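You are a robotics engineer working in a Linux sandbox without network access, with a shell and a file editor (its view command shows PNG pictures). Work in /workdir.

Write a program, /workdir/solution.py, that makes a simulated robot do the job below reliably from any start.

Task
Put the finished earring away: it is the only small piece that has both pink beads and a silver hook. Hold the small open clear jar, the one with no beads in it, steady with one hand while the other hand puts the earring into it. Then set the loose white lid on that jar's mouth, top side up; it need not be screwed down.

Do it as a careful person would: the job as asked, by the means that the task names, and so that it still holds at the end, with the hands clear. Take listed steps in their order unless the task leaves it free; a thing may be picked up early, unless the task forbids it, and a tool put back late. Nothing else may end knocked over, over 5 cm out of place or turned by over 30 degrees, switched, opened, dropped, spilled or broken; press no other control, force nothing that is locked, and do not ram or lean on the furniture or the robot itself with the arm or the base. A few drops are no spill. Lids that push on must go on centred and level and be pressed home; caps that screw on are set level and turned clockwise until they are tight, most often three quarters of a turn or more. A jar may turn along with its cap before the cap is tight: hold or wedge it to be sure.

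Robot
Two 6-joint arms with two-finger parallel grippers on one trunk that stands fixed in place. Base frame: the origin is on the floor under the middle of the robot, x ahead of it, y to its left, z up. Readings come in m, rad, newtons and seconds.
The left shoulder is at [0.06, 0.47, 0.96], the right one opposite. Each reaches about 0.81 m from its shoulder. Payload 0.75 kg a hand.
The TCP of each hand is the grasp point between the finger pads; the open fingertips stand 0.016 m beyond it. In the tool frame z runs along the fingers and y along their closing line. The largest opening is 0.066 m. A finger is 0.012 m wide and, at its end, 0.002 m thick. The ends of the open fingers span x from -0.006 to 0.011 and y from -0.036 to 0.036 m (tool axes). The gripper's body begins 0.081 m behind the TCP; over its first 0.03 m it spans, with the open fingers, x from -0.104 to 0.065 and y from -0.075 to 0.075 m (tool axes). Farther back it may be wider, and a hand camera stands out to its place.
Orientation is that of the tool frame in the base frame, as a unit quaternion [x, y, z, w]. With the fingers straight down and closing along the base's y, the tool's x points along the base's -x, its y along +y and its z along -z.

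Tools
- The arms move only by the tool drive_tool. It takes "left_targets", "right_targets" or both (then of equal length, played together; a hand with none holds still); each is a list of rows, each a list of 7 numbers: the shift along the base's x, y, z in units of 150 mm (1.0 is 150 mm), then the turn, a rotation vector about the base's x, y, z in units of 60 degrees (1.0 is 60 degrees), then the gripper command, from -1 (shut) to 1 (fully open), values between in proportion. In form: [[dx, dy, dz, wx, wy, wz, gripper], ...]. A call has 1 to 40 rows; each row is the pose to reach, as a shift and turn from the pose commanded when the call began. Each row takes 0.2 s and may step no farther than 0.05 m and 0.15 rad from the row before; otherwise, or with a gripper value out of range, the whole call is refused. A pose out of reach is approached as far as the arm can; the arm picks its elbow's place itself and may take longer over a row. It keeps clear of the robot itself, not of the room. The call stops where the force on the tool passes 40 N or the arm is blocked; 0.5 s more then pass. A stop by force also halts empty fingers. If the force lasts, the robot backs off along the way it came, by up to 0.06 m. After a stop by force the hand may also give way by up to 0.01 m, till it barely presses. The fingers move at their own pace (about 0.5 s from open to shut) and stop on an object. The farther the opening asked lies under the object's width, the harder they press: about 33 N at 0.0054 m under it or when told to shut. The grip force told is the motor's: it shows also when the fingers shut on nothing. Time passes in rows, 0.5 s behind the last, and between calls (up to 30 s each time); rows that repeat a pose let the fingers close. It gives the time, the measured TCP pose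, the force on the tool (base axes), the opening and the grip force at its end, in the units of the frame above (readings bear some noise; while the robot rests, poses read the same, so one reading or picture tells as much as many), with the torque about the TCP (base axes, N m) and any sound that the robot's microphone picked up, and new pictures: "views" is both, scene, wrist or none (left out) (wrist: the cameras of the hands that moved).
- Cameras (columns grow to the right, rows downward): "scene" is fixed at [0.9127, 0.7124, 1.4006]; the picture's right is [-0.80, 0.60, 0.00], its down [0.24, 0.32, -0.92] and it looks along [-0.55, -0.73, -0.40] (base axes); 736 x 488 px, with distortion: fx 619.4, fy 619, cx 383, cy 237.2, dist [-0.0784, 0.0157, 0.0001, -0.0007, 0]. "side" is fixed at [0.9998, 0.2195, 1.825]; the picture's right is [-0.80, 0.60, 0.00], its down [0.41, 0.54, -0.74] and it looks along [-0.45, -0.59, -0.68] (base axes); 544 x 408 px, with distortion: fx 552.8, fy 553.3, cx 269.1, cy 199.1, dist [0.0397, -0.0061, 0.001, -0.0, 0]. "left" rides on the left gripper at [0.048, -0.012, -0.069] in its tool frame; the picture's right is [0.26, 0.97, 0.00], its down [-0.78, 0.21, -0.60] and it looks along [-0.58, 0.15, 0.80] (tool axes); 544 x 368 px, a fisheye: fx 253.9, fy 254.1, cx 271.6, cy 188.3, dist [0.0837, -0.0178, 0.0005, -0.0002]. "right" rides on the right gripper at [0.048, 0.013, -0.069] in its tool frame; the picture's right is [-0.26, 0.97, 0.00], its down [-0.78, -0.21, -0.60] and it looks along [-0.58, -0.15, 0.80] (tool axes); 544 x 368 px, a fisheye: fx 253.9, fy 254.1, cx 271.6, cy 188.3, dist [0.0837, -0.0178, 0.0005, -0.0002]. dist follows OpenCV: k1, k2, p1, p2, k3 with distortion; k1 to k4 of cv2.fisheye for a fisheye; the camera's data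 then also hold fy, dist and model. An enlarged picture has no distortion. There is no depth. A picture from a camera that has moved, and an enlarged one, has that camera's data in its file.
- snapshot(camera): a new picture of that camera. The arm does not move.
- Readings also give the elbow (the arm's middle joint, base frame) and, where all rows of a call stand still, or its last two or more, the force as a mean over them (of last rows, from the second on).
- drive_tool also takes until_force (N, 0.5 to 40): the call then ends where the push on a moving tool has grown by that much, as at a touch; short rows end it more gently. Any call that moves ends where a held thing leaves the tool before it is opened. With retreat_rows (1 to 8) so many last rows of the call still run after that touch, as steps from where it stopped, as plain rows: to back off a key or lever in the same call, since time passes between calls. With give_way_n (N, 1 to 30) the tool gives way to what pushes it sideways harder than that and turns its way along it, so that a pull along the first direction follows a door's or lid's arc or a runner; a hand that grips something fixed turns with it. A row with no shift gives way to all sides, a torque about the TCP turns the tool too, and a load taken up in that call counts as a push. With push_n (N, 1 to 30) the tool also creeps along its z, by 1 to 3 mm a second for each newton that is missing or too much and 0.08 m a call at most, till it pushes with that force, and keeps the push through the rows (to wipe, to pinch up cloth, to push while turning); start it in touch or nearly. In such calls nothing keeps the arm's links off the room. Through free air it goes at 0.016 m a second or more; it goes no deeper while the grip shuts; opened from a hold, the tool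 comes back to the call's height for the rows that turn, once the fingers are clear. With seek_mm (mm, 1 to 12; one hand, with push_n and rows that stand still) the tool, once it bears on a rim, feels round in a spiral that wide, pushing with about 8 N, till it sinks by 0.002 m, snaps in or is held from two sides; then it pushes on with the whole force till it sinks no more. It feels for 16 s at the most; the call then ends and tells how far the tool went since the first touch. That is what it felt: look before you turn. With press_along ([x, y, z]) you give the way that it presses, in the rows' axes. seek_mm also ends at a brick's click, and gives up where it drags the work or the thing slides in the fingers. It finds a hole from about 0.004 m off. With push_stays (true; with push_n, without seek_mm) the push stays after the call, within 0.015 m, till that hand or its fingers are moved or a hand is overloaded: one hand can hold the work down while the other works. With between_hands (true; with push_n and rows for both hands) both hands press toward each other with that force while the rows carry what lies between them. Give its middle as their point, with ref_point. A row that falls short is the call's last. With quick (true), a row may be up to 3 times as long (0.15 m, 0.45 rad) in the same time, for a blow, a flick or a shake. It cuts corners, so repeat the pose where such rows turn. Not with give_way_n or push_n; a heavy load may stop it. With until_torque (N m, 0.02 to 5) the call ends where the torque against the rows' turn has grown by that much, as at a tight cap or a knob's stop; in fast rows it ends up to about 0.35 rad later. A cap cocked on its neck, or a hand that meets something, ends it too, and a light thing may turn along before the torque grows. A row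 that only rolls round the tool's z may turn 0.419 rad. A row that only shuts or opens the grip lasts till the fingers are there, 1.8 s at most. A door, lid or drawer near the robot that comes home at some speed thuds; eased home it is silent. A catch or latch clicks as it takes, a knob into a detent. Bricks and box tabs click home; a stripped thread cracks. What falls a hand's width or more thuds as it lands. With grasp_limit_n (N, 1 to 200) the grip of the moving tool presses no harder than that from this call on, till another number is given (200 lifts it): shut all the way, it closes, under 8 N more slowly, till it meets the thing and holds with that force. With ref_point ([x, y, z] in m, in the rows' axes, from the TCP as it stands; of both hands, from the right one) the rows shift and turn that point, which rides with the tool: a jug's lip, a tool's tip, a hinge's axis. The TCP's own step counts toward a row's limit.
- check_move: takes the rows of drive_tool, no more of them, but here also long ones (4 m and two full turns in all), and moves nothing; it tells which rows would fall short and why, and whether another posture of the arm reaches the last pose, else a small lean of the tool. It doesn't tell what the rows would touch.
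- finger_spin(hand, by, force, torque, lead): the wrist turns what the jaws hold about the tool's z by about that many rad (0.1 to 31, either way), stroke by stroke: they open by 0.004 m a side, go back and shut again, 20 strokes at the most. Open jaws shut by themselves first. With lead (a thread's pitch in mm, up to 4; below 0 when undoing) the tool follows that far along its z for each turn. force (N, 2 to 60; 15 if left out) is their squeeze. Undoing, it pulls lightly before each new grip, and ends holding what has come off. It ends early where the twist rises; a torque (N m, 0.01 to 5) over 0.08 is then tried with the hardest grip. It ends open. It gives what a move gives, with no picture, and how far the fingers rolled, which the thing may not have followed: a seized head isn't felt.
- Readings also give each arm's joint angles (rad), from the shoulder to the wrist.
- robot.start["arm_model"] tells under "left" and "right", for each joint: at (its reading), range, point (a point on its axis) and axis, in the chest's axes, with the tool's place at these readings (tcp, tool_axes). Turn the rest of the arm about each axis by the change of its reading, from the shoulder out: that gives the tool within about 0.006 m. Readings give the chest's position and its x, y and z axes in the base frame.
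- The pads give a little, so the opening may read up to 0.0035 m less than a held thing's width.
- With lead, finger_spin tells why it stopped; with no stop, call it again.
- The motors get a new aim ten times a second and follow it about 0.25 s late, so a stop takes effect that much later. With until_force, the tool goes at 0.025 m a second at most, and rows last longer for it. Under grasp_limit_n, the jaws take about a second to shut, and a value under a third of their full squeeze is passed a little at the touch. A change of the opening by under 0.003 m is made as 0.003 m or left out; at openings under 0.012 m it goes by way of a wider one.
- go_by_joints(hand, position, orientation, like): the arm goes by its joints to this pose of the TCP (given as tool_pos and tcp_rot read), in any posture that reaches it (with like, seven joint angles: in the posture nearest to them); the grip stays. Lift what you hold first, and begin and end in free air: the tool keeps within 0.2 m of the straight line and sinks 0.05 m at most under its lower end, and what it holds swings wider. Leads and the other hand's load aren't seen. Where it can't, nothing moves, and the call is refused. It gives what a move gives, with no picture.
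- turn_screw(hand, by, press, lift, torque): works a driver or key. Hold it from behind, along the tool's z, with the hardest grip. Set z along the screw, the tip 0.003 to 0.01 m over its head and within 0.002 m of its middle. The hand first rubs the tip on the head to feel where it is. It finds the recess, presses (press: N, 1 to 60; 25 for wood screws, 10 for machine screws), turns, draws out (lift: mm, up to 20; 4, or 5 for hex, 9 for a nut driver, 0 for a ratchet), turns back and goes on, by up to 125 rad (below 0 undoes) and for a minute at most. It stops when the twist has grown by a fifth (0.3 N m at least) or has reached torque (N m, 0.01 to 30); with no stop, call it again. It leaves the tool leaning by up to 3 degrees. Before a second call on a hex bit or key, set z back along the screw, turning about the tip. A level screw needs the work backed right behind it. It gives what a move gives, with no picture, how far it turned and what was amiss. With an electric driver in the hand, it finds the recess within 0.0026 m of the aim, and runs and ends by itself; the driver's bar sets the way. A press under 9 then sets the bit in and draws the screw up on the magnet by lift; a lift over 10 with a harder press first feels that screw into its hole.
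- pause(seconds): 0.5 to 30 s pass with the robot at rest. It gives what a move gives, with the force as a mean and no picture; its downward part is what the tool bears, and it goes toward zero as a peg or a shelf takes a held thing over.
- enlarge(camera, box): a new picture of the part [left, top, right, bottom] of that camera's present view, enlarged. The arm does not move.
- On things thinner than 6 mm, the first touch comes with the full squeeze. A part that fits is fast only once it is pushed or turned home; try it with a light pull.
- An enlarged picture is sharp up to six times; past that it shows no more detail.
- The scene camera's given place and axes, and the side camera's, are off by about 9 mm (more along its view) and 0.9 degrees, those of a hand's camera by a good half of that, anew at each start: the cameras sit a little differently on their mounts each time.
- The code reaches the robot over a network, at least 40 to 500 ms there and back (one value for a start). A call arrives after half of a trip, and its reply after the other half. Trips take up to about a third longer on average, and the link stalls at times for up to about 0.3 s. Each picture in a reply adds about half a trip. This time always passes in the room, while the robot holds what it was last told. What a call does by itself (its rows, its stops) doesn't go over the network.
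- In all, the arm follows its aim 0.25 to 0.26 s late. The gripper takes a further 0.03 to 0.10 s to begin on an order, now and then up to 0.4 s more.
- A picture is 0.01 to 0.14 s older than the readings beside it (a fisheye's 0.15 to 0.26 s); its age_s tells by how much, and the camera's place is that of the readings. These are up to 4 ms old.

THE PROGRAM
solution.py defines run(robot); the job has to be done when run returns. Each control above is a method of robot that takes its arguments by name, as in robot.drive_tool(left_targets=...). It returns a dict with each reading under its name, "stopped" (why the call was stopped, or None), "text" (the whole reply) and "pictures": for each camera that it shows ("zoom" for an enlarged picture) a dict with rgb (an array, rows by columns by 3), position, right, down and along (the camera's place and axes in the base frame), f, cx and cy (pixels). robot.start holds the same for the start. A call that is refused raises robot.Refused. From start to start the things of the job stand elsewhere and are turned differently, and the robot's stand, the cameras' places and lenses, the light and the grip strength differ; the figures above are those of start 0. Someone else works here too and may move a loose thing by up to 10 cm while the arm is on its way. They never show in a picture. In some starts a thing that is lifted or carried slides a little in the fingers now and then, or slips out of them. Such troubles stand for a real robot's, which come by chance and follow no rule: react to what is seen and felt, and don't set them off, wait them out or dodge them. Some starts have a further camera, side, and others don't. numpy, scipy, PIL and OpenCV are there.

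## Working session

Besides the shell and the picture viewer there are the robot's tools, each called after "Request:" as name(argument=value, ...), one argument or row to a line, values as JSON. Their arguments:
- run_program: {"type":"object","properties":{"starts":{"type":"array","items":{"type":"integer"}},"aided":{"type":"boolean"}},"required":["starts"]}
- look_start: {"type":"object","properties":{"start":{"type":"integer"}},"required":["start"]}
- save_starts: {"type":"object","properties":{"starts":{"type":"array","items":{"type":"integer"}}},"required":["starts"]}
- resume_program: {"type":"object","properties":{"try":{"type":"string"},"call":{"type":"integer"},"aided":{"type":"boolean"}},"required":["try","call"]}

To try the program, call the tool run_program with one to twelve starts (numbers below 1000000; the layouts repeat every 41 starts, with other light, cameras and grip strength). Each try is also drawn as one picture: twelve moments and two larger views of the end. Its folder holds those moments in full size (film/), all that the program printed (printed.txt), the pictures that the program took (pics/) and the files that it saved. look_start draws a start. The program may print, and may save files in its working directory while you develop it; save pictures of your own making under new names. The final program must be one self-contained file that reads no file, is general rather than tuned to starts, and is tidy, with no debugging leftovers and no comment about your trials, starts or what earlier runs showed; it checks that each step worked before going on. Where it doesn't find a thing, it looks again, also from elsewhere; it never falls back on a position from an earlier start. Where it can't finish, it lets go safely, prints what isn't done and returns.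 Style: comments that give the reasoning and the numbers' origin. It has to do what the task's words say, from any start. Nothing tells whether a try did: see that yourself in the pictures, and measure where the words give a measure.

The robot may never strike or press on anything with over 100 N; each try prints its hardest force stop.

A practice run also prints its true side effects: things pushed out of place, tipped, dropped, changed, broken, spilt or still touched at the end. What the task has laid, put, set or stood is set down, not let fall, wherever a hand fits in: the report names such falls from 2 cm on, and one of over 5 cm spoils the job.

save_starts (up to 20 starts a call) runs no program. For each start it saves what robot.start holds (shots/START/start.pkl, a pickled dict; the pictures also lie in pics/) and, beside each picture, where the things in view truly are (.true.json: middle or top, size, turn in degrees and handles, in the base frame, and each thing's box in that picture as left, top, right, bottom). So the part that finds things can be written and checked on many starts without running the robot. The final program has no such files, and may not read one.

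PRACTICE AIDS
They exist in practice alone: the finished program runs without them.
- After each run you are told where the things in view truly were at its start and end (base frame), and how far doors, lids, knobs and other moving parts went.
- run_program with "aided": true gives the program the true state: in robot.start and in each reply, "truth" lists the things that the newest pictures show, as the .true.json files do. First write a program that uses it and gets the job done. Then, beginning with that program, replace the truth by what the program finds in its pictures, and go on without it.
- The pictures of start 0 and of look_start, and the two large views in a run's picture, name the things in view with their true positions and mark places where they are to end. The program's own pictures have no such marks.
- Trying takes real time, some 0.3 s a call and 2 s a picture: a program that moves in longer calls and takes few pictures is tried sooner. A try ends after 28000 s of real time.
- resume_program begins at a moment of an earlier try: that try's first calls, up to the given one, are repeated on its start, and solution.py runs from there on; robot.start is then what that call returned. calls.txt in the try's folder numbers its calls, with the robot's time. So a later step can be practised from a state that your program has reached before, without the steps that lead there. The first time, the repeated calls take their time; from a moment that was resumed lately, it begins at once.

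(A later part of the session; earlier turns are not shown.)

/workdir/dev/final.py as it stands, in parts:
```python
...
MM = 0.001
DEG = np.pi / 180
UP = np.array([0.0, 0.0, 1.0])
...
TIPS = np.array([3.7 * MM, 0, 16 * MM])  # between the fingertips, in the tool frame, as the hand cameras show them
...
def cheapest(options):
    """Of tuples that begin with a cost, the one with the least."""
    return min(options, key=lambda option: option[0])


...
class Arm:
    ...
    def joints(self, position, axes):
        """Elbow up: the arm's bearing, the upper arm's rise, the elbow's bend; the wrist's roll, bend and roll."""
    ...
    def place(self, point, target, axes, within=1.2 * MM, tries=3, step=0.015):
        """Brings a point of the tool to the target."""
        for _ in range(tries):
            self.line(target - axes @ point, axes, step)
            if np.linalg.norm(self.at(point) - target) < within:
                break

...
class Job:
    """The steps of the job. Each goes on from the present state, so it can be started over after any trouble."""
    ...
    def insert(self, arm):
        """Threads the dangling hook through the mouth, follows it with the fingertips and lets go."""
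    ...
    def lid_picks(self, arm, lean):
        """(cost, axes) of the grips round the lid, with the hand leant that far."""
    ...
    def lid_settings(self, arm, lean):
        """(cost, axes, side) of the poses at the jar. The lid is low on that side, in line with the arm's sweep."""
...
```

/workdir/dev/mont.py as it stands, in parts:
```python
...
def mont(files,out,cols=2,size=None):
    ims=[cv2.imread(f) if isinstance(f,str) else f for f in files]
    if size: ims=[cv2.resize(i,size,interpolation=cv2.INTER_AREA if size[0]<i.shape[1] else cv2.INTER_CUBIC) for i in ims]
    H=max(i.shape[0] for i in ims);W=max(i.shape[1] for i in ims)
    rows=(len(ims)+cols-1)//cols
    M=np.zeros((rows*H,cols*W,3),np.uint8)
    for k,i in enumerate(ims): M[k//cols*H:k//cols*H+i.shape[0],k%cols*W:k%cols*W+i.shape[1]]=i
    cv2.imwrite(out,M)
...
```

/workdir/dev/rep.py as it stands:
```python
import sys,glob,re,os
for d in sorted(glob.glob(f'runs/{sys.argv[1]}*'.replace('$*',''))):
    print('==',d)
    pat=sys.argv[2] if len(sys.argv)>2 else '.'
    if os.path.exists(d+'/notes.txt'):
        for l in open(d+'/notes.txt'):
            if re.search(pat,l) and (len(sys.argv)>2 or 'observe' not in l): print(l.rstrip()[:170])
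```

Request:
run_program(
  starts=[123,124,125,126,127,128,129,130,131,132],
)

```text
start 123: the program ran to its end; ended at 287 s after 134 calls; force stops 0; side effects: none; picture: runs/045_start123/film.png
truly, at the start (base frame, m): spare bead jar middle [0.465, -0.595, 0.789], turned -135.0 degrees; jar lid middle [0.636, -0.537, 0.766], turned -135.0 degrees
truly, at the end (base frame, m): spare bead jar middle [0.473, -0.587, 0.789], turned -128.0 degrees; bead earring middle [0.467, -0.584, 0.765], turned -179.0 degrees; jar lid middle [0.473, -0.587, 0.818], turned -143.0 degrees; bead drop middle [0.467, -0.574, 0.767], turned to -109.2 degrees (shut -125.0, open 125.0)
truly, parts that move: round-nose pliers handle turns from 0 (shut) to 15 (open) degrees: -0 at the start, -0 to -0 on the way, -0 at the end; flat-nose pliers handle turns from 0 (shut) to 24 (open) degrees: -0 at the start, -0 to -0 on the way, -0 at the end; bead drop turns from -125 (shut) to 125 (open) degrees: -60.6 at the start, -111.3 to -12.7 on the way, -109.2 at the end; hook eye turns from 0 (shut) to 70 (open) degrees: -0 at the start, -0 to -0 on the way, -0 at the end; hook eye turns from 0 (shut) to 70 (open) degrees: -0 at the start, -0 to -0 on the way, -0 at the end; hook eye turns from 0 (shut) to 70 (open) degrees: -0 at the start, -0 to -0 on the way, -0 at the end; hook eye turns from 0 (shut) to 70 (open) degrees: -0 at the start, -0 to -0 on the way, -0 at the end; hook eye turns from 0 (shut) to 70 (open) degrees: -0 at the start, -0 to -0 on the way, -0 at the end

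start 124: the program ran to its end; ended at 335 s after 166 calls; force stops 0; side effects: none; picture: runs/045_start124/film.png
truly, at the start (base frame, m): spare bead jar middle [0.401, -0.109, 0.789], turned -35.0 degrees; jar lid middle [0.48, 0.12, 0.766], turned -90.0 degrees; bead drop middle [0.488, -0.202, 0.763], turned to -60.6 degrees (shut -125.0, open 125.0); round-nose pliers handle middle [0.582, -0.105, 0.766], turned to -0.0 degrees (shut 0.0, open 15.0)
truly, at the end (base frame, m): spare bead jar middle [0.406, -0.108, 0.789], turned -34.0 degrees; bead earring middle [0.405, -0.102, 0.765], turned -104.0 degrees; jar lid middle [0.405, -0.108, 0.821], turned -44.0 degrees; sorting dish middle [0.63, 0.33, 0.772], turned -90.0 degrees; bead drop middle [0.397, -0.099, 0.767], turned to -124.6 degrees (shut -125.0, open 125.0); sponge middle [0.63, -0.53, 0.776]; brass bangle middle [0.67, -0.42, 0.762], turned -90.0 degrees; head pin middle [0.618, 0.214, 0.761], turned 160.0 degrees; sorting dish middle [0.65, -0.25, 0.772], turned -90.0 degrees; head pin middle [0.622, 0.214, 0.761], turned 164.0 degrees; head pin middle [0.626, 0.213, 0.761], turned 169.0 degrees; head pin middle [0.631, 0.213, 0.761], turned 174.0 degrees; head pin middle [0.635, 0.216, 0.761], turned 178.0 degrees
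truly, parts that move: bead drop turns from -125 (shut) to 125 (open) degrees: -60.6 at the start, -125 to -12.2 on the way, -124.6 at the end; round-nose pliers handle turns from 0 (shut) to 15 (open) degrees: -0 at the start, -0 to -0 on the way, -0 at the end; flat-nose pliers handle turns from 0 (shut) to 24 (open) degrees: -0 at the start, -0 to -0 on the way, -0 at the end; kitchen scale tare button slides from 0 (shut) to 2 (open) mm: -0 at the start, -0 to -0 on the way, -0 at the end
close_jar: the lid is not seated
close_jar: the right hand cannot get there
close_jar: the right hand cannot get there
close_jar: the right hand cannot get there
close_jar: the right hand cannot get there
close_jar: the right hand cannot get there
Not done: the earring is in the jar, but the lid is not seated on it.

start 125: the program ran to its end; ended at 179 s after 92 calls; force stops 0; side effects: none; picture: runs/045_start125/film.png
truly, at the start (base frame, m): spare bead jar middle [0.467, -0.026, 0.789], turned -57.0 degrees; jar lid middle [0.43, 0.17, 0.766], turned -90.0 degrees; bead drop middle [0.521, -0.184, 0.763], turned to -60.6 degrees (shut -125.0, open 125.0); round-nose pliers handle middle [0.532, -0.055, 0.766], turned to -0.0 degrees (shut 0.0, open 15.0); round-nose pliers middle [0.557, -0.051, 0.766], turned -90.0 degrees; ear hook middle [0.592, 0.205, 0.761], turned -35.0 degrees; ear hook middle [0.605, 0.126, 0.761], turned -29.0 degrees; sorting dish middle [0.6, -0.2, 0.772], turned -90.0 degrees; bead link middle [0.622, 0.113, 0.763], turned 66.0 degrees; ear hook middle [0.62, 0.095, 0.761], turned -92.0 degrees; ear hook middle [0.62, 0.069, 0.761], turned -166.0 degrees; ear hook middle [0.633, 0.187, 0.761], turned -151.0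 degrees; ear hook middle [0.637, 0.191, 0.761], turned -1.0 degrees; sorting dish middle [0.58, 0.38, 0.772], turned -90.0 degrees; bead link middle [0.678, 0.159, 0.763], turned 145.0 degrees; bead link middle [0.681, 0.146, 0.763], turned 101.0 degrees
truly, at the end (base frame, m): spare bead jar middle [0.466, -0.029, 0.789], turned -57.0 degrees; bead earring middle [0.464, -0.023, 0.765], turned -120.0 degrees; jar lid middle [0.466, -0.029, 0.818], turned -61.0 degrees; sorting dish middle [0.58, 0.38, 0.772], turned -90.0 degrees; sponge middle [0.58, -0.48, 0.776]; brass bangle middle [0.62, -0.37, 0.762], turned -90.0 degrees; ear hook middle [0.592, 0.205, 0.761], turned -35.0 degrees; sorting dish middle [0.6, -0.2, 0.772], turned -90.0 degrees; water jug middle [0.63, -0.625, 0.832], turned -70.0 degrees; sorting dish middle [0.66, 0.47, 0.772], turned -90.0 degrees; steel bangle middle [0.65, -0.285, 0.762], turned -90.0 degrees
truly, parts that move: bead drop turns from -125 (shut) to 125 (open) degrees: -60.6 at the start, -125 to -14.6 on the way, -124.4 at the end; round-nose pliers handle turns from 0 (shut) to 15 (open) degrees: -0 at the start, -0 to -0 on the way, -0 at the end; flat-nose pliers handle turns from 0 (shut) to 24 (open) degrees: -0 at the start, -0 to -0 on the way, -0 at the end; hook eye turns from 0 (shut) to 70 (open) degrees: -0 at the start, -0 to -0 on the way, -0 at the end

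start 126: the program ran to its end; ended at 206 s after 91 calls; force stops 0; side effects: none; picture: runs/045_start126/film.png
truly, at the start (base frame, m): spare bead jar middle [0.442, -0.079, 0.789], turned 125.0 degrees; bead earring middle [0.407, -0.151, 0.761], turned 1.0 degrees; jar lid middle [0.38, 0.12, 0.766], turned -90.0 degrees; bead drop middle [0.41, -0.166, 0.763], turned to -60.6 degrees (shut -125.0, open 125.0); sorting dish middle [0.55, -0.25, 0.772], turned -90.0 degrees; round-nose pliers handle middle [0.482, -0.105, 0.766], turned to -0.0 degrees (shut 0.0, open 15.0); round-nose pliers middle [0.507, -0.102, 0.766], turned -90.0 degrees; steel bangle middle [0.6, -0.335, 0.762], turned -90.0 degrees; brass bangle middle [0.57, -0.42, 0.762], turned -90.0 degrees; sponge middle [0.53, -0.53, 0.776]; heart charm middle [0.7, -0.172, 0.77], turned 20.0 degrees
truly, at the end (base frame, m): spare bead jar middle [0.448, -0.083, 0.789], turned 126.0 degrees; bead earring middle [0.445, -0.084, 0.765], turned 127.0 degrees; jar lid middle [0.448, -0.083, 0.818], turned -101.0 degrees; sorting dish middle [0.53, 0.33, 0.772], turned -90.0 degrees; kitchen scale tare button middle [0.474, 0.565, 0.779], slid to -0.0 (shut 0.0, open 0.002); sponge middle [0.53, -0.53, 0.776]; brass bangle middle [0.57, -0.42, 0.762], turned -90.0 degrees; sorting dish middle [0.55, -0.25, 0.772], turned -90.0 degrees; head pin middle [0.535, 0.216, 0.761], turned 178.0 degrees; sorting dish middle [0.61, 0.42, 0.772], turned -90.0 degrees; steel bangle middle [0.6, -0.335, 0.762], turned -90.0 degrees; head pin middle [0.539, 0.213, 0.761], turned -178.0 degrees; head pin middle [0.551, 0.215, 0.761], turned -165.0 degrees; head pin middle [0.555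, 0.216, 0.761], turned -161.0 degrees; kitchen scale middle [0.56, 0.62, 0.769], turned -90.0 degrees; ear hook middle [0.543, 0.155, 0.761], turned -35.0 degrees
truly, parts that move: bead drop turns from -125 (shut) to 125 (open) degrees: -60.6 at the start, -114.7 to -7.6 on the way, -112.8 at the end; round-nose pliers handle turns from 0 (shut) to 15 (open) degrees: -0 at the start, -0 to -0 on the way, -0 at the end; flat-nose pliers handle turns from 0 (shut) to 24 (open) degrees: -0 at the start, -0 to -0 on the way, -0 at the end; kitchen scale tare button slides from 0 (shut) to 2 (open) mm: -0 at the start, -0 to -0 on the way, -0 at the end

start 127: the program ran to its end; ended at 199 s after 90 calls; force stops 0; side effects: none; picture: runs/045_start127/film.png
truly, at the start (base frame, m): spare bead jar middle [0.348, -0.017, 0.789], turned -85.0 degrees; bead earring middle [0.41, -0.003, 0.761], turned 180.0 degrees; jar lid middle [0.38, 0.22, 0.766], turned -90.0 degrees; bead drop middle [0.408, 0.013, 0.763], turned to -60.6 degrees (shut -125.0, open 125.0); round-nose pliers handle middle [0.482, -0.005, 0.766], turned to -0.0 degrees (shut 0.0, open 15.0); round-nose pliers middle [0.507, -0.002, 0.766], turned -90.0 degrees; bead link middle [0.572, 0.163, 0.763], turned 66.0 degrees; sorting dish middle [0.55, -0.15, 0.772], turned -90.0 degrees; ear hook middle [0.57, 0.145, 0.761], turned -92.0 degrees; ear hook middle [0.571, 0.119, 0.761], turned 9.0 degrees; ear hook middle [0.57, 0.119, 0.761], turned -166.0 degrees
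truly, at the end (base frame, m): spare bead jar middle [0.406, 0.063, 0.789], turned -89.0 degrees; bead earring middle [0.412, 0.062, 0.765], turned -101.0 degrees; jar lid middle [0.406, 0.063, 0.818], turned -150.0 degrees; sponge middle [0.53, -0.43, 0.776]; sorting dish middle [0.53, 0.43, 0.772], turned -90.0 degrees; brass bangle middle [0.57, -0.32, 0.762], turned -90.0 degrees; water jug middle [0.58, -0.575, 0.832], turned -70.0 degrees; kitchen scale tare button middle [0.474, 0.665, 0.779], slid to -0.0 (shut 0.0, open 0.002); sorting dish middle [0.61, 0.52, 0.772], turned -90.0 degrees; steel bangle middle [0.6, -0.235, 0.762], turned -90.0 degrees; sorting dish middle [0.55, -0.15, 0.772], turned -90.0 degrees; bead link middle [0.572, 0.163, 0.763], turned 66.0 degrees; bead drop middle [0.42, 0.062, 0.767], turned to -122.4 degrees (shut -125.0, open 125.0); ear hook middle [0.57, 0.145, 0.761], turned -92.0 degrees; bead link middle [0.628, 0.209, 0.763], turned 145.0 degrees; bead link middle [0.631, 0.195, 0.763], turned 101.0 degrees
truly, parts that move: bead drop turns from -125 (shut) to 125 (open) degrees: -60.6 at the start, -122.4 to -8.1 on the way, -122.4 at the end; round-nose pliers handle turns from 0 (shut) to 15 (open) degrees: -0 at the start, -0 to -0 on the way, -0 at the end; kitchen scale tare button slides from 0 (shut) to 2 (open) mm: -0 at the start, -0 to -0 on the way, -0 at the end; flat-nose pliers handle turns from 0 (shut) to 24 (open) degrees: -0 at the start, -0 to -0 on the way, -0 at the end

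start 128: the program ran to its end; ended at 314 s after 163 calls; force stops 0; side effects: none; picture: runs/045_start128/film.png
truly, at the start (base frame, m): spare bead jar middle [0.479, 0.096, 0.789], turned -142.0 degrees; bead earring middle [0.439, -0.156, 0.761], turned -146.0 degrees; jar lid middle [0.53, 0.17, 0.766], turned -90.0 degrees; bead drop middle [0.428, -0.144, 0.763], turned to -60.6 degrees (shut -125.0, open 125.0); round-nose pliers handle middle [0.632, -0.055, 0.766], turned to -0.0 degrees (shut 0.0, open 15.0); round-nose pliers middle [0.657, -0.052, 0.766], turned -90.0 degrees
truly, at the end (base frame, m): spare bead jar middle [0.465, 0.065, 0.789], turned -138.0 degrees; bead earring middle [0.46, 0.06, 0.765], turned 85.0 degrees; jar lid middle [0.465, 0.065, 0.818], turned -111.0 degrees; sorting dish middle [0.68, 0.38, 0.772], turned -90.0 degrees; bead drop middle [0.451, 0.06, 0.767], turned to -124.6 degrees (shut -125.0, open 125.0); sponge middle [0.68, -0.48, 0.776]
truly, parts that move: bead drop turns from -125 (shut) to 125 (open) degrees: -60.6 at the start, -125 to -15.6 on the way, -124.6 at the end; round-nose pliers handle turns from 0 (shut) to 15 (open) degrees: -0 at the start, -0 to -0 on the way, -0 at the end; kitchen scale tare button slides from 0 (shut) to 2 (open) mm: -0 at the start, -0 to -0 on the way, -0 at the end; flat-nose pliers handle turns from 0 (shut) to 24 (open) degrees: -0 at the start, -0 to -0 on the way, -0 at the end
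close_jar: the lid does not catch on the neck

start 129: the program ran to its end; ended at 220 s after 97 calls; force stops 0; side effects: none; picture: runs/045_start129/film.png
truly, at the start (base frame, m): spare bead jar middle [0.381, 0.073, 0.789], turned 116.0 degrees; bead earring middle [0.386, -0.083, 0.761], turned -149.0 degrees; jar lid middle [0.38, 0.17, 0.766], turned -90.0 degrees; bead drop middle [0.375, -0.07, 0.763], turned to -60.6 degrees (shut -125.0, open 125.0); ear hook middle [0.542, 0.205, 0.761], turned -35.0 degrees; ear hook middle [0.555, 0.126, 0.761], turned -29.0 degrees; ear hook middle [0.583, 0.187, 0.761], turned -151.0 degrees; sorting dish middle [0.53, 0.38, 0.772], turned -90.0 degrees; bead link middle [0.572, 0.113, 0.763], turned 66.0 degrees; ear hook middle [0.571, 0.1, 0.761], turned -5.0 degrees; round-nose pliers handle middle [0.482, -0.055, 0.766], turned to -0.0 degrees (shut 0.0, open 15.0); ear hook middle [0.57, 0.095, 0.761], turned -92.0 degrees; round-nose pliers middle [0.507, -0.051, 0.766], turned -90.0 degrees; sorting dish middle [0.55, -0.2, 0.772], turned -90.0 degrees; sorting dish middle [0.61, 0.47, 0.772], turned -90.0 degrees
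truly, at the end (base frame, m): spare bead jar middle [0.413, 0.032, 0.789], turned 121.0 degrees; bead earring middle [0.403, 0.029, 0.768], turned 48.0 degrees; jar lid middle [0.413, 0.032, 0.818], turned -49.0 degrees; sorting dish middle [0.53, 0.38, 0.772], turned -90.0 degrees; sponge middle [0.53, -0.48, 0.776]; brass bangle middle [0.57, -0.37, 0.762], turned -90.0 degrees; kitchen scale tare button middle [0.474, 0.615, 0.779], slid to -0.0 (shut 0.0, open 0.002); ear hook middle [0.542, 0.205, 0.761], turned -35.0 degrees; sorting dish middle [0.61, 0.47, 0.772], turned -90.0 degrees; sorting dish middle [0.55, -0.2, 0.772], turned -90.0 degrees; steel bangle middle [0.6, -0.285, 0.762], turned -90.0 degrees; water jug middle [0.58, -0.625, 0.832], turned -70.0 degrees; ear hook middle [0.583, 0.187, 0.761], turned -151.0 degrees; ear hook middle [0.555, 0.126, 0.761], turned -29.0 degrees; kitchen scale middle [0.56, 0.67, 0.769], turned -90.0 degrees; bead drop middle [0.401, 0.042, 0.773], turned to -48.6 degrees (shut -125.0, open 125.0)
truly, parts that move: bead drop turns from -125 (shut) to 125 (open) degrees: -60.6 at the start, -117.9 to -14.6 on the way, -48.6 at the end; round-nose pliers handle turns from 0 (shut) to 15 (open) degrees: -0 at the start, -0 to -0 on the way, -0 at the end; flat-nose pliers handle turns from 0 (shut) to 24 (open) degrees: -0 at the start, -0 to -0 on the way, -0 at the end; kitchen scale tare button slides from 0 (shut) to 2 (open) mm: -0 at the start, -0 to -0 on the way, -0 at the end

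start 130: the program ran to its end; ended at 211 s after 93 calls; force stops 0; side effects: none; picture: runs/045_start130/film.png
truly, at the start (base frame, m): spare bead jar middle [0.342, 0.024, 0.789], turned 150.0 degrees; bead earring middle [0.281, -0.094, 0.761], turned 158.0 degrees; jar lid middle [0.38, 0.17, 0.766], turned -90.0 degrees; bead drop middle [0.284, -0.079, 0.763], turned to -60.6 degrees (shut -125.0, open 125.0); round-nose pliers handle middle [0.482, -0.055, 0.766], turned to -0.0 degrees (shut 0.0, open 15.0); round-nose pliers middle [0.507, -0.051, 0.766], turned -90.0 degrees; sorting dish middle [0.55, -0.2, 0.772], turned -90.0 degrees; head pin middle [0.518, 0.264, 0.761], turned 160.0 degrees; head pin middle [0.522, 0.264, 0.761], turned 164.0 degrees; head pin middle [0.526, 0.263, 0.761], turned 169.0 degrees; head pin middle [0.531, 0.264, 0.761], turned 174.0 degrees; ear hook middle [0.542, 0.205, 0.761], turned -35.0 degrees; head pin middle [0.535, 0.266, 0.761], turned 178.0 degrees; head pin middle [0.539, 0.263, 0.761], turned -178.0 degrees; head pin middle [0.543, 0.264, 0.761], turned -174.0 degrees; head pin middle [0.547, 0.263, 0.761], turned -169.0 degrees
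truly, at the end (base frame, m): spare bead jar middle [0.347, 0.027, 0.789], turned 153.0 degrees; bead earring middle [0.342, 0.024, 0.765], turned 117.0 degrees; jar lid middle [0.347, 0.027, 0.818], turned -59.0 degrees; sorting dish middle [0.53, 0.38, 0.772], turned -90.0 degrees; sponge middle [0.53, -0.48, 0.776]; head pin middle [0.518, 0.264, 0.761], turned 160.0 degrees; head pin middle [0.522, 0.264, 0.761], turned 164.0 degrees; head pin middle [0.526, 0.263, 0.761], turned 169.0 degrees; brass bangle middle [0.57, -0.37, 0.762], turned -90.0 degrees; head pin middle [0.531, 0.264, 0.761], turned 174.0 degrees; head pin middle [0.535, 0.266, 0.761], turned 178.0 degrees; head pin middle [0.539, 0.263, 0.761], turned -178.0 degrees; head pin middle [0.543, 0.264, 0.761], turned -174.0 degrees; head pin middle [0.547, 0.263, 0.761], turned -169.0 degrees; head pin middle [0.551, 0.265, 0.761], turned -165.0 degrees; head pin middle [0.555, 0.266, 0.761], turned -161.0 degrees
truly, parts that move: bead drop turns from -125 (shut) to 125 (open) degrees: -60.6 at the start, -122 to -15.7 on the way, -122 at the end; round-nose pliers handle turns from 0 (shut) to 15 (open) degrees: -0 at the start, -0 to -0 on the way, -0 at the end

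start 131: the program ran to its end; ended at 186 s after 100 calls; force stops 0; side effects: none; picture: runs/045_start131/film.png
truly, at the start (base frame, m): spare bead jar middle [0.319, -0.076, 0.789], turned -57.0 degrees; jar lid middle [0.43, 0.07, 0.766], turned -90.0 degrees; bead drop middle [0.496, -0.107, 0.763], turned to -60.6 degrees (shut -125.0, open 125.0); round-nose pliers handle middle [0.532, -0.155, 0.766], turned to -0.0 degrees (shut 0.0, open 15.0); round-nose pliers middle [0.557, -0.152, 0.766], turned -90.0 degrees; head pin middle [0.568, 0.164, 0.761], turned 160.0 degrees; ear hook middle [0.593, 0.105, 0.761], turned -35.0 degrees; head pin middle [0.572, 0.164, 0.761], turned 164.0 degrees; sorting dish middle [0.6, -0.3, 0.772], turned -90.0 degrees; ear hook middle [0.605, 0.026, 0.761], turned -29.0 degrees
truly, at the end (base frame, m): spare bead jar middle [0.315, -0.08, 0.789], turned -55.0 degrees; bead earring middle [0.312, -0.077, 0.765], turned -147.0 degrees; jar lid middle [0.315, -0.08, 0.818], turned -82.0 degrees; kitchen scale tare button middle [0.524, 0.515, 0.779], slid to -0.0 (shut 0.0, open 0.002); sorting dish middle [0.58, 0.28, 0.772], turned -90.0 degrees; sorting dish middle [0.6, -0.3, 0.772], turned -90.0 degrees; brass bangle middle [0.62, -0.47, 0.762], turned -90.0 degrees; round-nose pliers handle middle [0.532, -0.155, 0.766], turned to -0.0 degrees (shut 0.0, open 15.0); sponge middle [0.58, -0.58, 0.776]; bead drop middle [0.309, -0.07, 0.767], turned to -121.8 degrees (shut -125.0, open 125.0); steel bangle middle [0.65, -0.385, 0.762], turned -90.0 degrees; round-nose pliers middle [0.557, -0.152, 0.766], turned -90.0 degrees; kitchen scale middle [0.61, 0.57, 0.769], turned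 -90.0 degrees; sorting dish middle [0.66, 0.37, 0.772], turned -90.0 degrees; head pin middle [0.568, 0.164, 0.761], turned 160.0 degrees; head pin middle [0.572, 0.164, 0.761], turned 164.0 degrees
truly, parts that move: bead drop turns from -125 (shut) to 125 (open) degrees: -60.6 at the start, -122.3 to -14.9 on the way, -121.8 at the end; round-nose pliers handle turns from 0 (shut) to 15 (open) degrees: -0 at the start, -0 to -0 on the way, -0 at the end; flat-nose pliers handle turns from 0 (shut) to 24 (open) degrees: -0 at the start, -0 to -0 on the way, -0 at the end; hook eye turns from 0 (shut) to 70 (open) degrees: -0 at the start, -0 to -0 on the way, -0 at the end; kitchen scale tare button slides from 0 (shut) to 2 (open) mm: -0 at the start, -0 to -0 on the way, -0 at the end

start 132: the program ran to its end; ended at 214 s after 102 calls; force stops 0; side effects: none; picture: runs/045_start132/film.png
truly, at the start (base frame, m): spare bead jar middle [0.358, 0.065, 0.789], turned 154.0 degrees; bead earring middle [0.272, -0.096, 0.761], turned 47.0 degrees; jar lid middle [0.38, 0.17, 0.766], turned -90.0 degrees; bead drop middle [0.286, -0.105, 0.763], turned to -60.6 degrees (shut -125.0, open 125.0); round-nose pliers handle middle [0.482, -0.055, 0.766], turned to -0.0 degrees (shut 0.0, open 15.0); round-nose pliers middle [0.507, -0.051, 0.766], turned -90.0 degrees; sorting dish middle [0.55, -0.2, 0.772], turned -90.0 degrees; ear hook middle [0.571, 0.07, 0.761], turned 9.0 degrees; ear hook middle [0.57, 0.069, 0.761], turned -166.0 degrees; ear hook middle [0.57, 0.095, 0.761], turned -92.0 degrees; ear hook middle [0.571, 0.1, 0.761], turned -5.0 degrees; ear hook middle [0.555, 0.126, 0.761], turned -29.0 degrees;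 bead link middle [0.572, 0.113, 0.763], turned 66.0 degrees; steel bangle middle [0.6, -0.285, 0.762], turned -90.0 degrees; flat-nose pliers handle middle [0.684, 0.025, 0.764], turned to -0.0 degrees (shut 0.0, open 24.0); flat-nose pliers middle [0.689, -0.014, 0.765], turned -90.0 degrees
truly, at the end (base frame, m): spare bead jar middle [0.353, 0.061, 0.789], turned 157.0 degrees; bead earring middle [0.349, 0.056, 0.765], turned 108.0 degrees; jar lid middle [0.353, 0.061, 0.818], turned -63.0 degrees; sorting dish middle [0.53, 0.38, 0.772], turned -90.0 degrees; sponge middle [0.53, -0.48, 0.776]; kitchen scale tare button middle [0.474, 0.615, 0.779], slid to -0.0 (shut 0.0, open 0.002); brass bangle middle [0.57, -0.37, 0.762], turned -90.0 degrees; sorting dish middle [0.61, 0.47, 0.772], turned -90.0 degrees; sorting dish middle [0.55, -0.2, 0.772], turned -90.0 degrees; steel bangle middle [0.6, -0.285, 0.762], turned -90.0 degrees; water jug middle [0.58, -0.625, 0.832], turned -70.0 degrees; bead drop middle [0.341, 0.053, 0.767], turned to -125.0 degrees (shut -125.0, open 125.0); ear hook middle [0.555, 0.126, 0.761], turned -29.0 degrees; kitchen scale middle [0.56, 0.67, 0.769], turned -90.0 degrees; round-nose pliers handle middle [0.482, -0.055, 0.766], turned to -0.0 degrees (shut 0.0, open 15.0)
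truly, parts that move: bead drop turns from -125 (shut) to 125 (open) degrees: -60.6 at the start, -125 to -16 on the way, -125 at the end; round-nose pliers handle turns from 0 (shut) to 15 (open) degrees: -0 at the start, -0 to -0 on the way, -0 at the end; flat-nose pliers handle turns from 0 (shut) to 24 (open) degrees: -0 at the start, -0 to -0 on the way, -0 at the end; kitchen scale tare button slides from 0 (shut) to 2 (open) mm: -0 at the start, -0 to -0 on the way, -0 at the end
```

```bash
cd /workdir && cp dev/wrap2.py solution.py; tail -45 runs/045_start124/calls.txt | cut -c1-160
```

```text
122 249.7 s drive_tool
123 251.8 s drive_tool
124 255.7 s drive_tool
125 255.8 s enlarge
126 260.8 s drive_tool
127 262.5 s drive_tool
128 262.6 s enlarge
129 265.8 s drive_tool
130 267.5 s drive_tool
131 269.1 s drive_tool
132 269.3 s enlarge
133 272.5 s drive_tool
134 274.2 s drive_tool
135 275.2 s drive_tool
136 276.3 s drive_tool
137 278.3 s drive_tool
138 282.2 s drive_tool
139 282.4 s enlarge
140 286.9 s drive_tool
141 288.6 s drive_tool
142 288.8 s enlarge
143 291.9 s drive_tool
144 293.6 s drive_tool
145 295.3 s drive_tool
146 295.4 s enlarge
147 298.8 s drive_tool
148 300.5 s drive_tool
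149 302.1 s drive_tool
150 303.2 s drive_tool
151 304.3 s drive_tool
152 306.3 s drive_tool
153 310.2 s drive_tool
154 310.3 s enlarge
155 314.8 s drive_tool
156 316.4 s drive_tool
157 316.6 s enlarge
158 319.7 s drive_tool
159 321.4 s drive_tool
160 321.5 s enlarge
161 325.0 s drive_tool
162 326.6 s drive_tool
163 327.7 s drive_tool
164 328.7 s drive_tool
165 330.8 s drive_tool
166 335.1 s drive_tool
```

Request:
run_program(
  starts=[124,128],
  aided=true,
)

```text
start 124: the program ran to its end; ended at 188 s after 88 calls; force stops 0; side effects: none; picture: runs/046_start124/film.png
truly, at the start (base frame, m): spare bead jar middle [0.401, -0.109, 0.789], turned -35.0 degrees; jar lid middle [0.48, 0.12, 0.766], turned -90.0 degrees; bead drop middle [0.488, -0.202, 0.763], turned to -60.6 degrees (shut -125.0, open 125.0); round-nose pliers handle middle [0.582, -0.105, 0.766], turned to -0.0 degrees (shut 0.0, open 15.0)
truly, at the end (base frame, m): spare bead jar middle [0.381, -0.046, 0.789], turned -36.0 degrees; bead earring middle [0.374, -0.049, 0.765], turned 93.0 degrees; jar lid middle [0.381, -0.046, 0.818], turned -109.0 degrees; kitchen scale tare button middle [0.574, 0.565, 0.779], slid to -0.0 (shut 0.0, open 0.002); sorting dish middle [0.63, 0.33, 0.772], turned -90.0 degrees; sponge middle [0.63, -0.53, 0.776]; bead drop middle [0.366, -0.05, 0.767], turned to -125.0 degrees (shut -125.0, open 125.0); brass bangle middle [0.67, -0.42, 0.762], turned -90.0 degrees; sorting dish middle [0.65, -0.25, 0.772], turned -90.0 degrees
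truly, parts that move: bead drop turns from -125 (shut) to 125 (open) degrees: -60.6 at the start, -125 to -14.1 on the way, -125 at the end; round-nose pliers handle turns from 0 (shut) to 15 (open) degrees: -0 at the start, -0 to -0 on the way, -0 at the end; flat-nose pliers handle turns from 0 (shut) to 24 (open) degrees: -0 at the start, -0 to -0 on the way, -0 at the end; kitchen scale tare button slides from 0 (shut) to 2 (open) mm: -0 at the start, -0 to -0 on the way, -0 at the end; hook eye turns from 0 (shut) to 70 (open) degrees: -0 at the start, -0 to -0 on the way, -0 at the end

start 128: the program ran to its end; ended at 235 s after 115 calls; force stops 0; side effects: none; picture: runs/046_start128/film.png
truly, at the start (base frame, m): spare bead jar middle [0.479, 0.096, 0.789], turned -142.0 degrees; bead earring middle [0.439, -0.156, 0.761], turned -146.0 degrees; jar lid middle [0.53, 0.17, 0.766], turned -90.0 degrees; bead drop middle [0.428, -0.144, 0.763], turned to -60.6 degrees (shut -125.0, open 125.0); round-nose pliers handle middle [0.632, -0.055, 0.766], turned to -0.0 degrees (shut 0.0, open 15.0); round-nose pliers middle [0.657, -0.052, 0.766], turned -90.0 degrees
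truly, at the end (base frame, m): spare bead jar middle [0.449, 0.05, 0.789], turned -140.0 degrees; bead earring middle [0.446, 0.046, 0.765], turned 92.0 degrees; jar lid middle [0.449, 0.05, 0.818], turned -110.0 degrees; sorting dish middle [0.68, 0.38, 0.772], turned -90.0 degrees; sponge middle [0.68, -0.48, 0.776]; kitchen scale tare button middle [0.624, 0.615, 0.779], slid to -0.0 (shut 0.0, open 0.002); bead drop middle [0.437, 0.045, 0.767], turned to -122.4 degrees (shut -125.0, open 125.0)
truly, parts that move: bead drop turns from -125 (shut) to 125 (open) degrees: -60.6 at the start, -122.7 to -13.5 on the way, -122.4 at the end; round-nose pliers handle turns from 0 (shut) to 15 (open) degrees: -0 at the start, -0 to -0 on the way, -0 at the end; kitchen scale tare button slides from 0 (shut) to 2 (open) mm: -0 at the start, -0 to -0 on the way, -0 at the end; flat-nose pliers handle turns from 0 (shut) to 24 (open) degrees: -0 at the start, -0 to -0 on the way, -0 at the end
```

```bash
cd /workdir && cat dev/mont.py; ls runs/045_start124/pics | grep png | tr '\n' ' '; echo; ls runs/045_start128/pics | grep png | tr '\n' ' '; cat runs/045_start124/pics/$(ls runs/045_start124/pics | grep json | tail -1)
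```

```text
import sys,cv2,numpy as np
def mont(files,out,cols=2,size=None):
    ims=[cv2.imread(f) if isinstance(f,str) else f for f in files]
    if size: ims=[cv2.resize(i,size,interpolation=cv2.INTER_AREA if size[0]<i.shape[1] else cv2.INTER_CUBIC) for i in ims]
    H=max(i.shape[0] for i in ims);W=max(i.shape[1] for i in ims)
    rows=(len(ims)+cols-1)//cols
    M=np.zeros((rows*H,cols*W,3),np.uint8)
    for k,i in enumerate(ims): M[k//cols*H:k//cols*H+i.shape[0],k%cols*W:k%cols*W+i.shape[1]]=i
    cv2.imwrite(out,M)
if __name__=='__main__':
    mont(sys.argv[3:],sys.argv[1],int(sys.argv[2]))
000_left.png 000_right.png 000_scene.png 000_side.png 004_left.png 005_zoom.png 010_right.png 011_zoom.png 014_right.png 015_zoom.png 018_right.png 019_zoom.png 022_zoom.png 025_zoom.png 028_zoom.png 035_zoom.png 043_zoom.png 045_zoom.png 052_left.png 056_zoom.png 058_zoom.png 070_left.png 077_left.png 078_zoom.png 082_zoom.png 087_zoom.png 099_zoom.png 100_zoom.png 104_zoom.png 105_zoom.png 115_zoom.png 119_zoom.png 125_zoom.png 128_zoom.png 133_zoom.png 142_zoom.png 146_zoom.png 149_zoom.png 156_zoom.png 159_zoom.png 164_zoom.png 172_zoom.png 175_zoom.png 179_zoom.png 188_zoom.png 192_zoom.png 195_zoom.png 
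000_left.png 000_right.png 000_scene.png 000_side.png 004_left.png 005_zoom.png 010_right.png 011_zoom.png 016_left.png 017_zoom.png 018_zoom.png 019_left.png 022_zoom.png 026_zoom.png 051_right.png 052_zoom.png 055_zoom.png 060_zoom.png 065_zoom.png 071_zoom.png 082_zoom.png 087_zoom.png 090_zoom.png 095_left.png 098_zoom.png 101_zoom.png 113_left.png 119_left.png 120_zoom.png 123_zoom.png 128_zoom.png 141_zoom.png 142_zoom.png 145_zoom.png 146_zoom.png 151_zoom.png 154_zoom.png 155_zoom.png 161_zoom.png 164_zoom.png 165_zoom.png 171_zoom.png 180_right.png 181_zoom.png 184_zoom.png 185_zoom.png 187_zoom.png 188_zoom.png 193_zoom.png 196_zoom.png {"position": [0.3352, -0.1714, 0.8993], "right": [-0.6055, 0.7933, 0.0635], "down": [0.2972, 0.1514, 0.9427], "along": [0.7383, 0.5897, -0.3275], "f": 453.5, "cx": 290.4, "cy": 436.2, "age_s": 0.213}
```

```bash
cd /workdir && python - <<'E'
import sys; sys.path.insert(0,'dev')
from mont import mont
import cv2
def m(run,names,out):
    ims=[]
    for n in names:
        im=cv2.resize(cv2.imread(f'runs/{run}/pics/{n:03d}_zoom.png'),(340,340),interpolation=cv2.INTER_AREA);cv2.putText(im,str(n),(4,16),0,0.6,(0,0,255),1);ims.append(im)
    mont(ims,out,5)
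m('045_start124',[82,87,99,100,104,105,115,119,125,128,133,142,146,149,195],'v/a.png')
m('045_start128',[128,141,142,145,146,151,154,155,161,164,165,171,187,188,193],'v/b.png')
E
```

```text
(no output)
```

View /workdir/v/a.png

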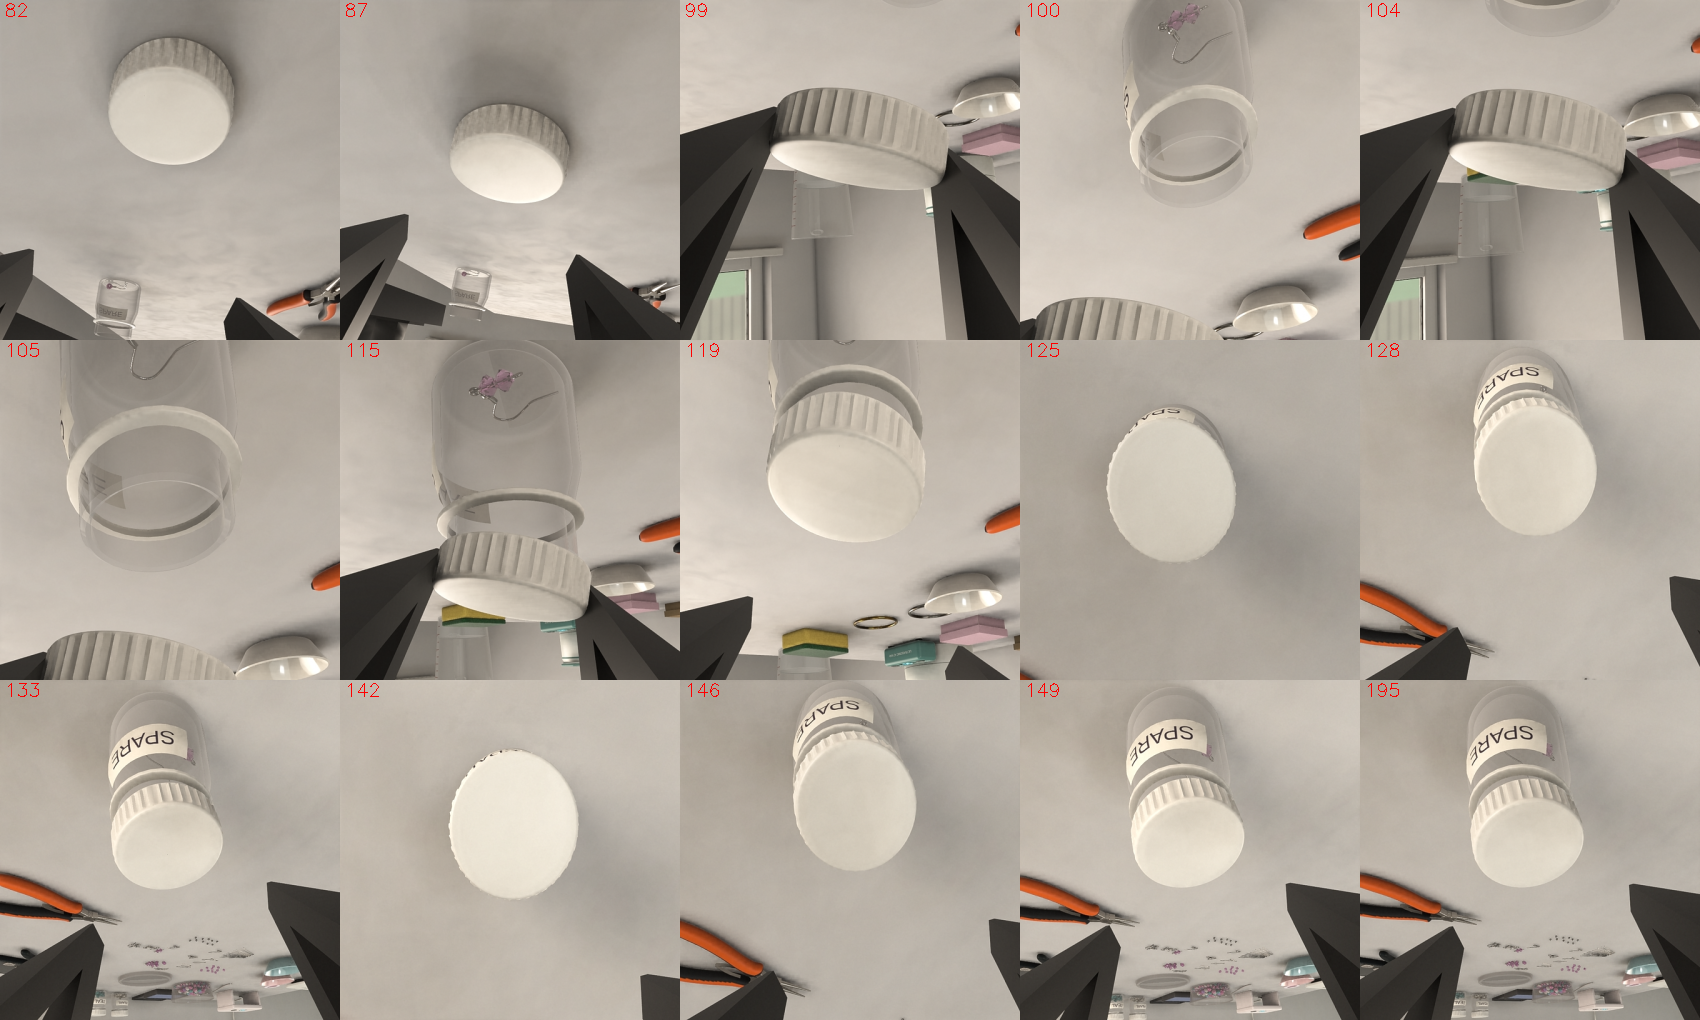

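View /workdir/v/b.png

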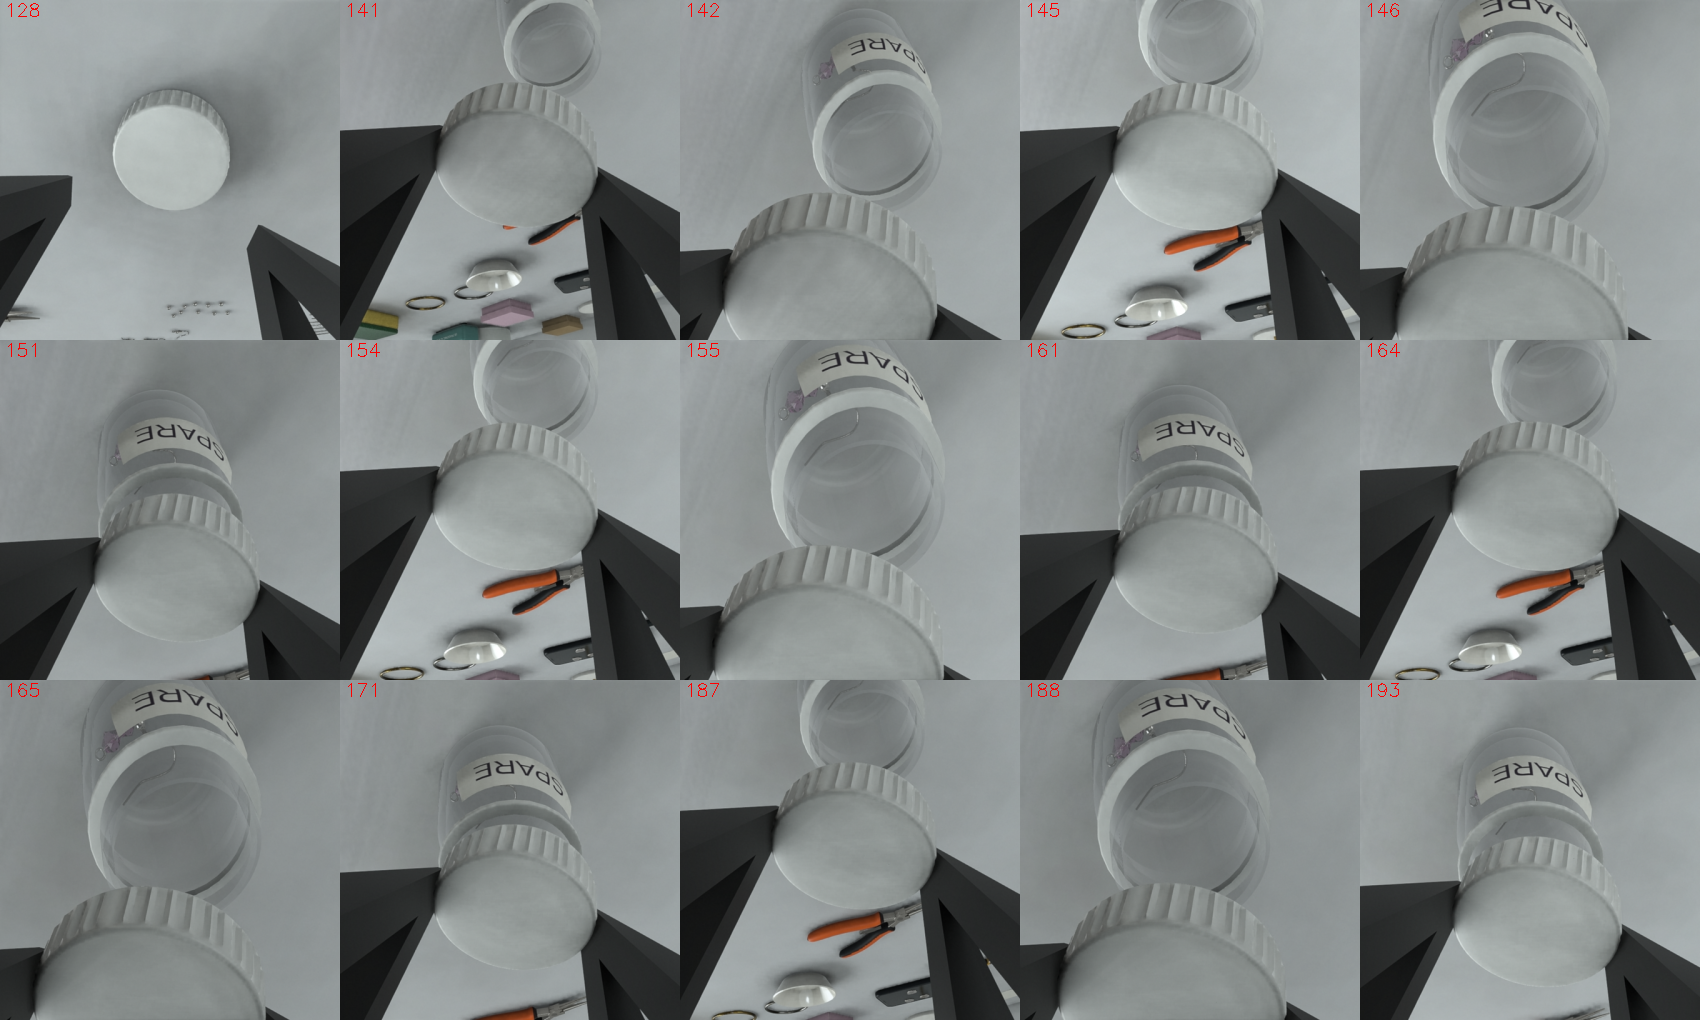

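```bash
cd /workdir && python dev/rep.py 046 '!!|take|in hand|true lid|seat|best_fit|measure_round <align|find_ring| x ' | cut -c1-170; cat > dev/t_plan.py <<'E'
import sys; sys.path.insert(0,'dev')
from final import *
import pickle
np.set_printoptions(precision=2,suppress=True)
s=pickle.load(open('shots/1/start.pkl','rb'))
class R: start=s; Refused=KeyError
J=Job(R)
J.place['jar']=np.array([0.405,-0.108,0.806]);J.place['lid']=J.place['jar']+0.021*UP
for arm in J.arms:
  for lean in np.arange(20,55,5)*DEG:
    c,ax=cheapest(J.lid_picks(arm,lean));d,bx,side=cheapest(J.lid_settings(arm,lean))
    print(arm.side,round(lean/DEG),round(c,2),round(d,2),round(c+2*d+((lean/DEG-28)/20)**2,2),arm.joints(J.place['lid']-6*MM*UP-ax@TIPS,ax),arm.joints(J.place['jar']+12*MM*UP-bx@TIPS,bx))
E
python dev/t_plan.py
```

```text
== runs/046_start124
take right earring 0.005 ([ 9.8  0.1 15.1] [966.2   9.6 257.5] [    9.6 -1000.      1.1] None)
take left jar 0.044 ([-13.3  -0.7  -3.4] None None None)
take left lid 0.044 ([2.1 0.  4.8] [-426.5    2.6 -904.5] None 0.436)
 in hand ([2.7 0.5 5.9] [-408.4    7.6 -912.8] None 0.436)
 measure_round <align_lid left jar -> ([377.  -45.1 806.8] [ 21.4   1.1 999.8] 0.933 1.0)
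 in hand ([2.7 0.5 5.8] [-408.1    5.7 -912.9] None 0.436)
 measure_round <align_lid left jar -> ([376.8 -46.  806.9] [ 22.2  -1.6 999.8] 0.917 1.0)
   true lid-jar (rad,tan,z) [-0.9 -1.8 35. ] jar [381. -46. 789.]
 best_fit <find_ring_under jar -> ([383.4 -43.7 805. ] [ 20.9  -2.2 999.8] 0.546 0.406)
 find_ring_under <set_lid left -> [383.4 -43.7 805. ]
 seat at [381.3 -41.9 825.5] [ 22.2  -1.6 999.8]
   true lid-jar (rad,tan,z) [ 0.  0. 29.] jar [381. -46. 789.]
 best_fit <check_lid lid -> ([382.2 -42.5 824.4] [   8.5    1.3 1000. ] 0.696 1.0)
== runs/046_start128
take left jar 0.045 ([-13.9   0.9  -4.6] None None None)
take right earring 0.005 ([ 9.1  0.2 15.9] [937.6  26.5 346.8] [  26.7 -999.6    4.2] None)
take left jar 0.044 ([-14.5   0.7  -4.9] None None None)
take left lid 0.044 ([2.7 0.  4.1] [-348.1   -5.6 -937.4] None 0.349)
 in hand ([1.9 0.1 5.5] [-334.5  -17.4 -942.2] None 0.349)
 measure_round <align_lid left jar -> ([447.   51.7 806.7] [ 35.  -15.9 999.3] 0.921 0.833)
 in hand ([2.2 0.4 5.6] [-311.9   -3.7 -950.1] None 0.349)
 measure_round <align_lid left jar -> ([447.2  51.4 807. ] [ 35.4 -10.6 999.3] 0.924 0.783)
   true lid-jar (rad,tan,z) [-1.4 -0.1 33. ] jar [450.  49. 789.]
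 best_fit <find_ring_under jar -> ([448.3  57.  805. ] [ 35.3 -10.5 999.3] 0.396 0.406)
 find_ring_under <set_lid left -> [448.3  57.  805. ]
 seat at [450.4  56.6 825.5] [ 35.4 -10.6 999.3]
   true lid-jar (rad,tan,z) [ 0.  0. 29.] jar [449.  50. 789.]
 best_fit <check_lid lid -> ([450.2  56.  824.2] [  2.  -21.1 999.8] 0.77 1.0)
left 20 inf inf inf [-0.95  0.09  0.   -0.29  1.86  2.14] [-0.88  0.06  0.   -0.53  1.87  2.19]
left 25 inf inf inf [-0.93  0.08  0.   -0.37  1.9   2.14] [-0.87  0.04  0.   -0.6   1.92  2.18]
left 30 0.57 1.36 3.31 [-1.03  0.43  0.68 -0.01  0.79  0.02] [-1.11  0.41  0.67  0.34  0.81 -0.17]
left 35 0.11 0.48 1.19 [-1.03  0.48  0.83 -0.02  0.61  0.03] [-1.11  0.47  0.83  0.4   0.64 -0.24]
left 40 0.12 0.18 0.85 [-1.03  0.53  0.95 -0.03  0.44  0.04] [-1.1   0.51  0.95  0.5   0.48 -0.34]
left 45 0.29 0.48 1.98 [-0.93  0.51  0.97 -0.73  0.49  1.01] [-0.96  0.53  1.05 -0.74  0.35  0.6 ]
left 50 0.37 0.72 3.01 [-1.18  0.48  0.96  1.02  0.58 -1.4 ] [-0.91  0.52  1.09 -1.3   0.41  1.29]
right 20 0.02 0.17 0.52 [ 0.8   0.91  1.54  0.05  0.59 -0.11] [ 0.91  0.89  1.54 -0.42  0.63  0.3 ]
right 25 0.12 0.2 0.55 [ 0.8   0.94  1.63  0.07  0.45 -0.14] [ 0.91  0.92  1.62 -0.51  0.5   0.39]
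right 30 0.29 0.41 1.12 [ 0.67  0.91  1.61  0.66  0.57 -1.24] [ 0.68  0.94  1.7   0.82  0.43 -0.82]
right 35 0.36 0.66 1.81 [ 0.64  0.92  1.67  0.89  0.53 -1.47] [ 0.63  0.92  1.74  1.2   0.47 -1.38]
right 40 0.42 0.77 2.32 [ 0.54  0.64  1.17  0.73  1.26 -2.04] [ 1.02  0.92  1.79 -1.49  0.5   1.71]
right 45 0.43 0.84 2.84 [ 1.09  0.5   0.96 -0.71  1.5   2.16] [ 1.03  0.91  1.85 -1.76  0.54  1.99]
right 50 0.45 0.9 3.46 [ 0.5   0.49  0.97  0.8   1.52 -2.17] [ 0.6   0.9   1.91  2.06  0.57 -2.23]
```

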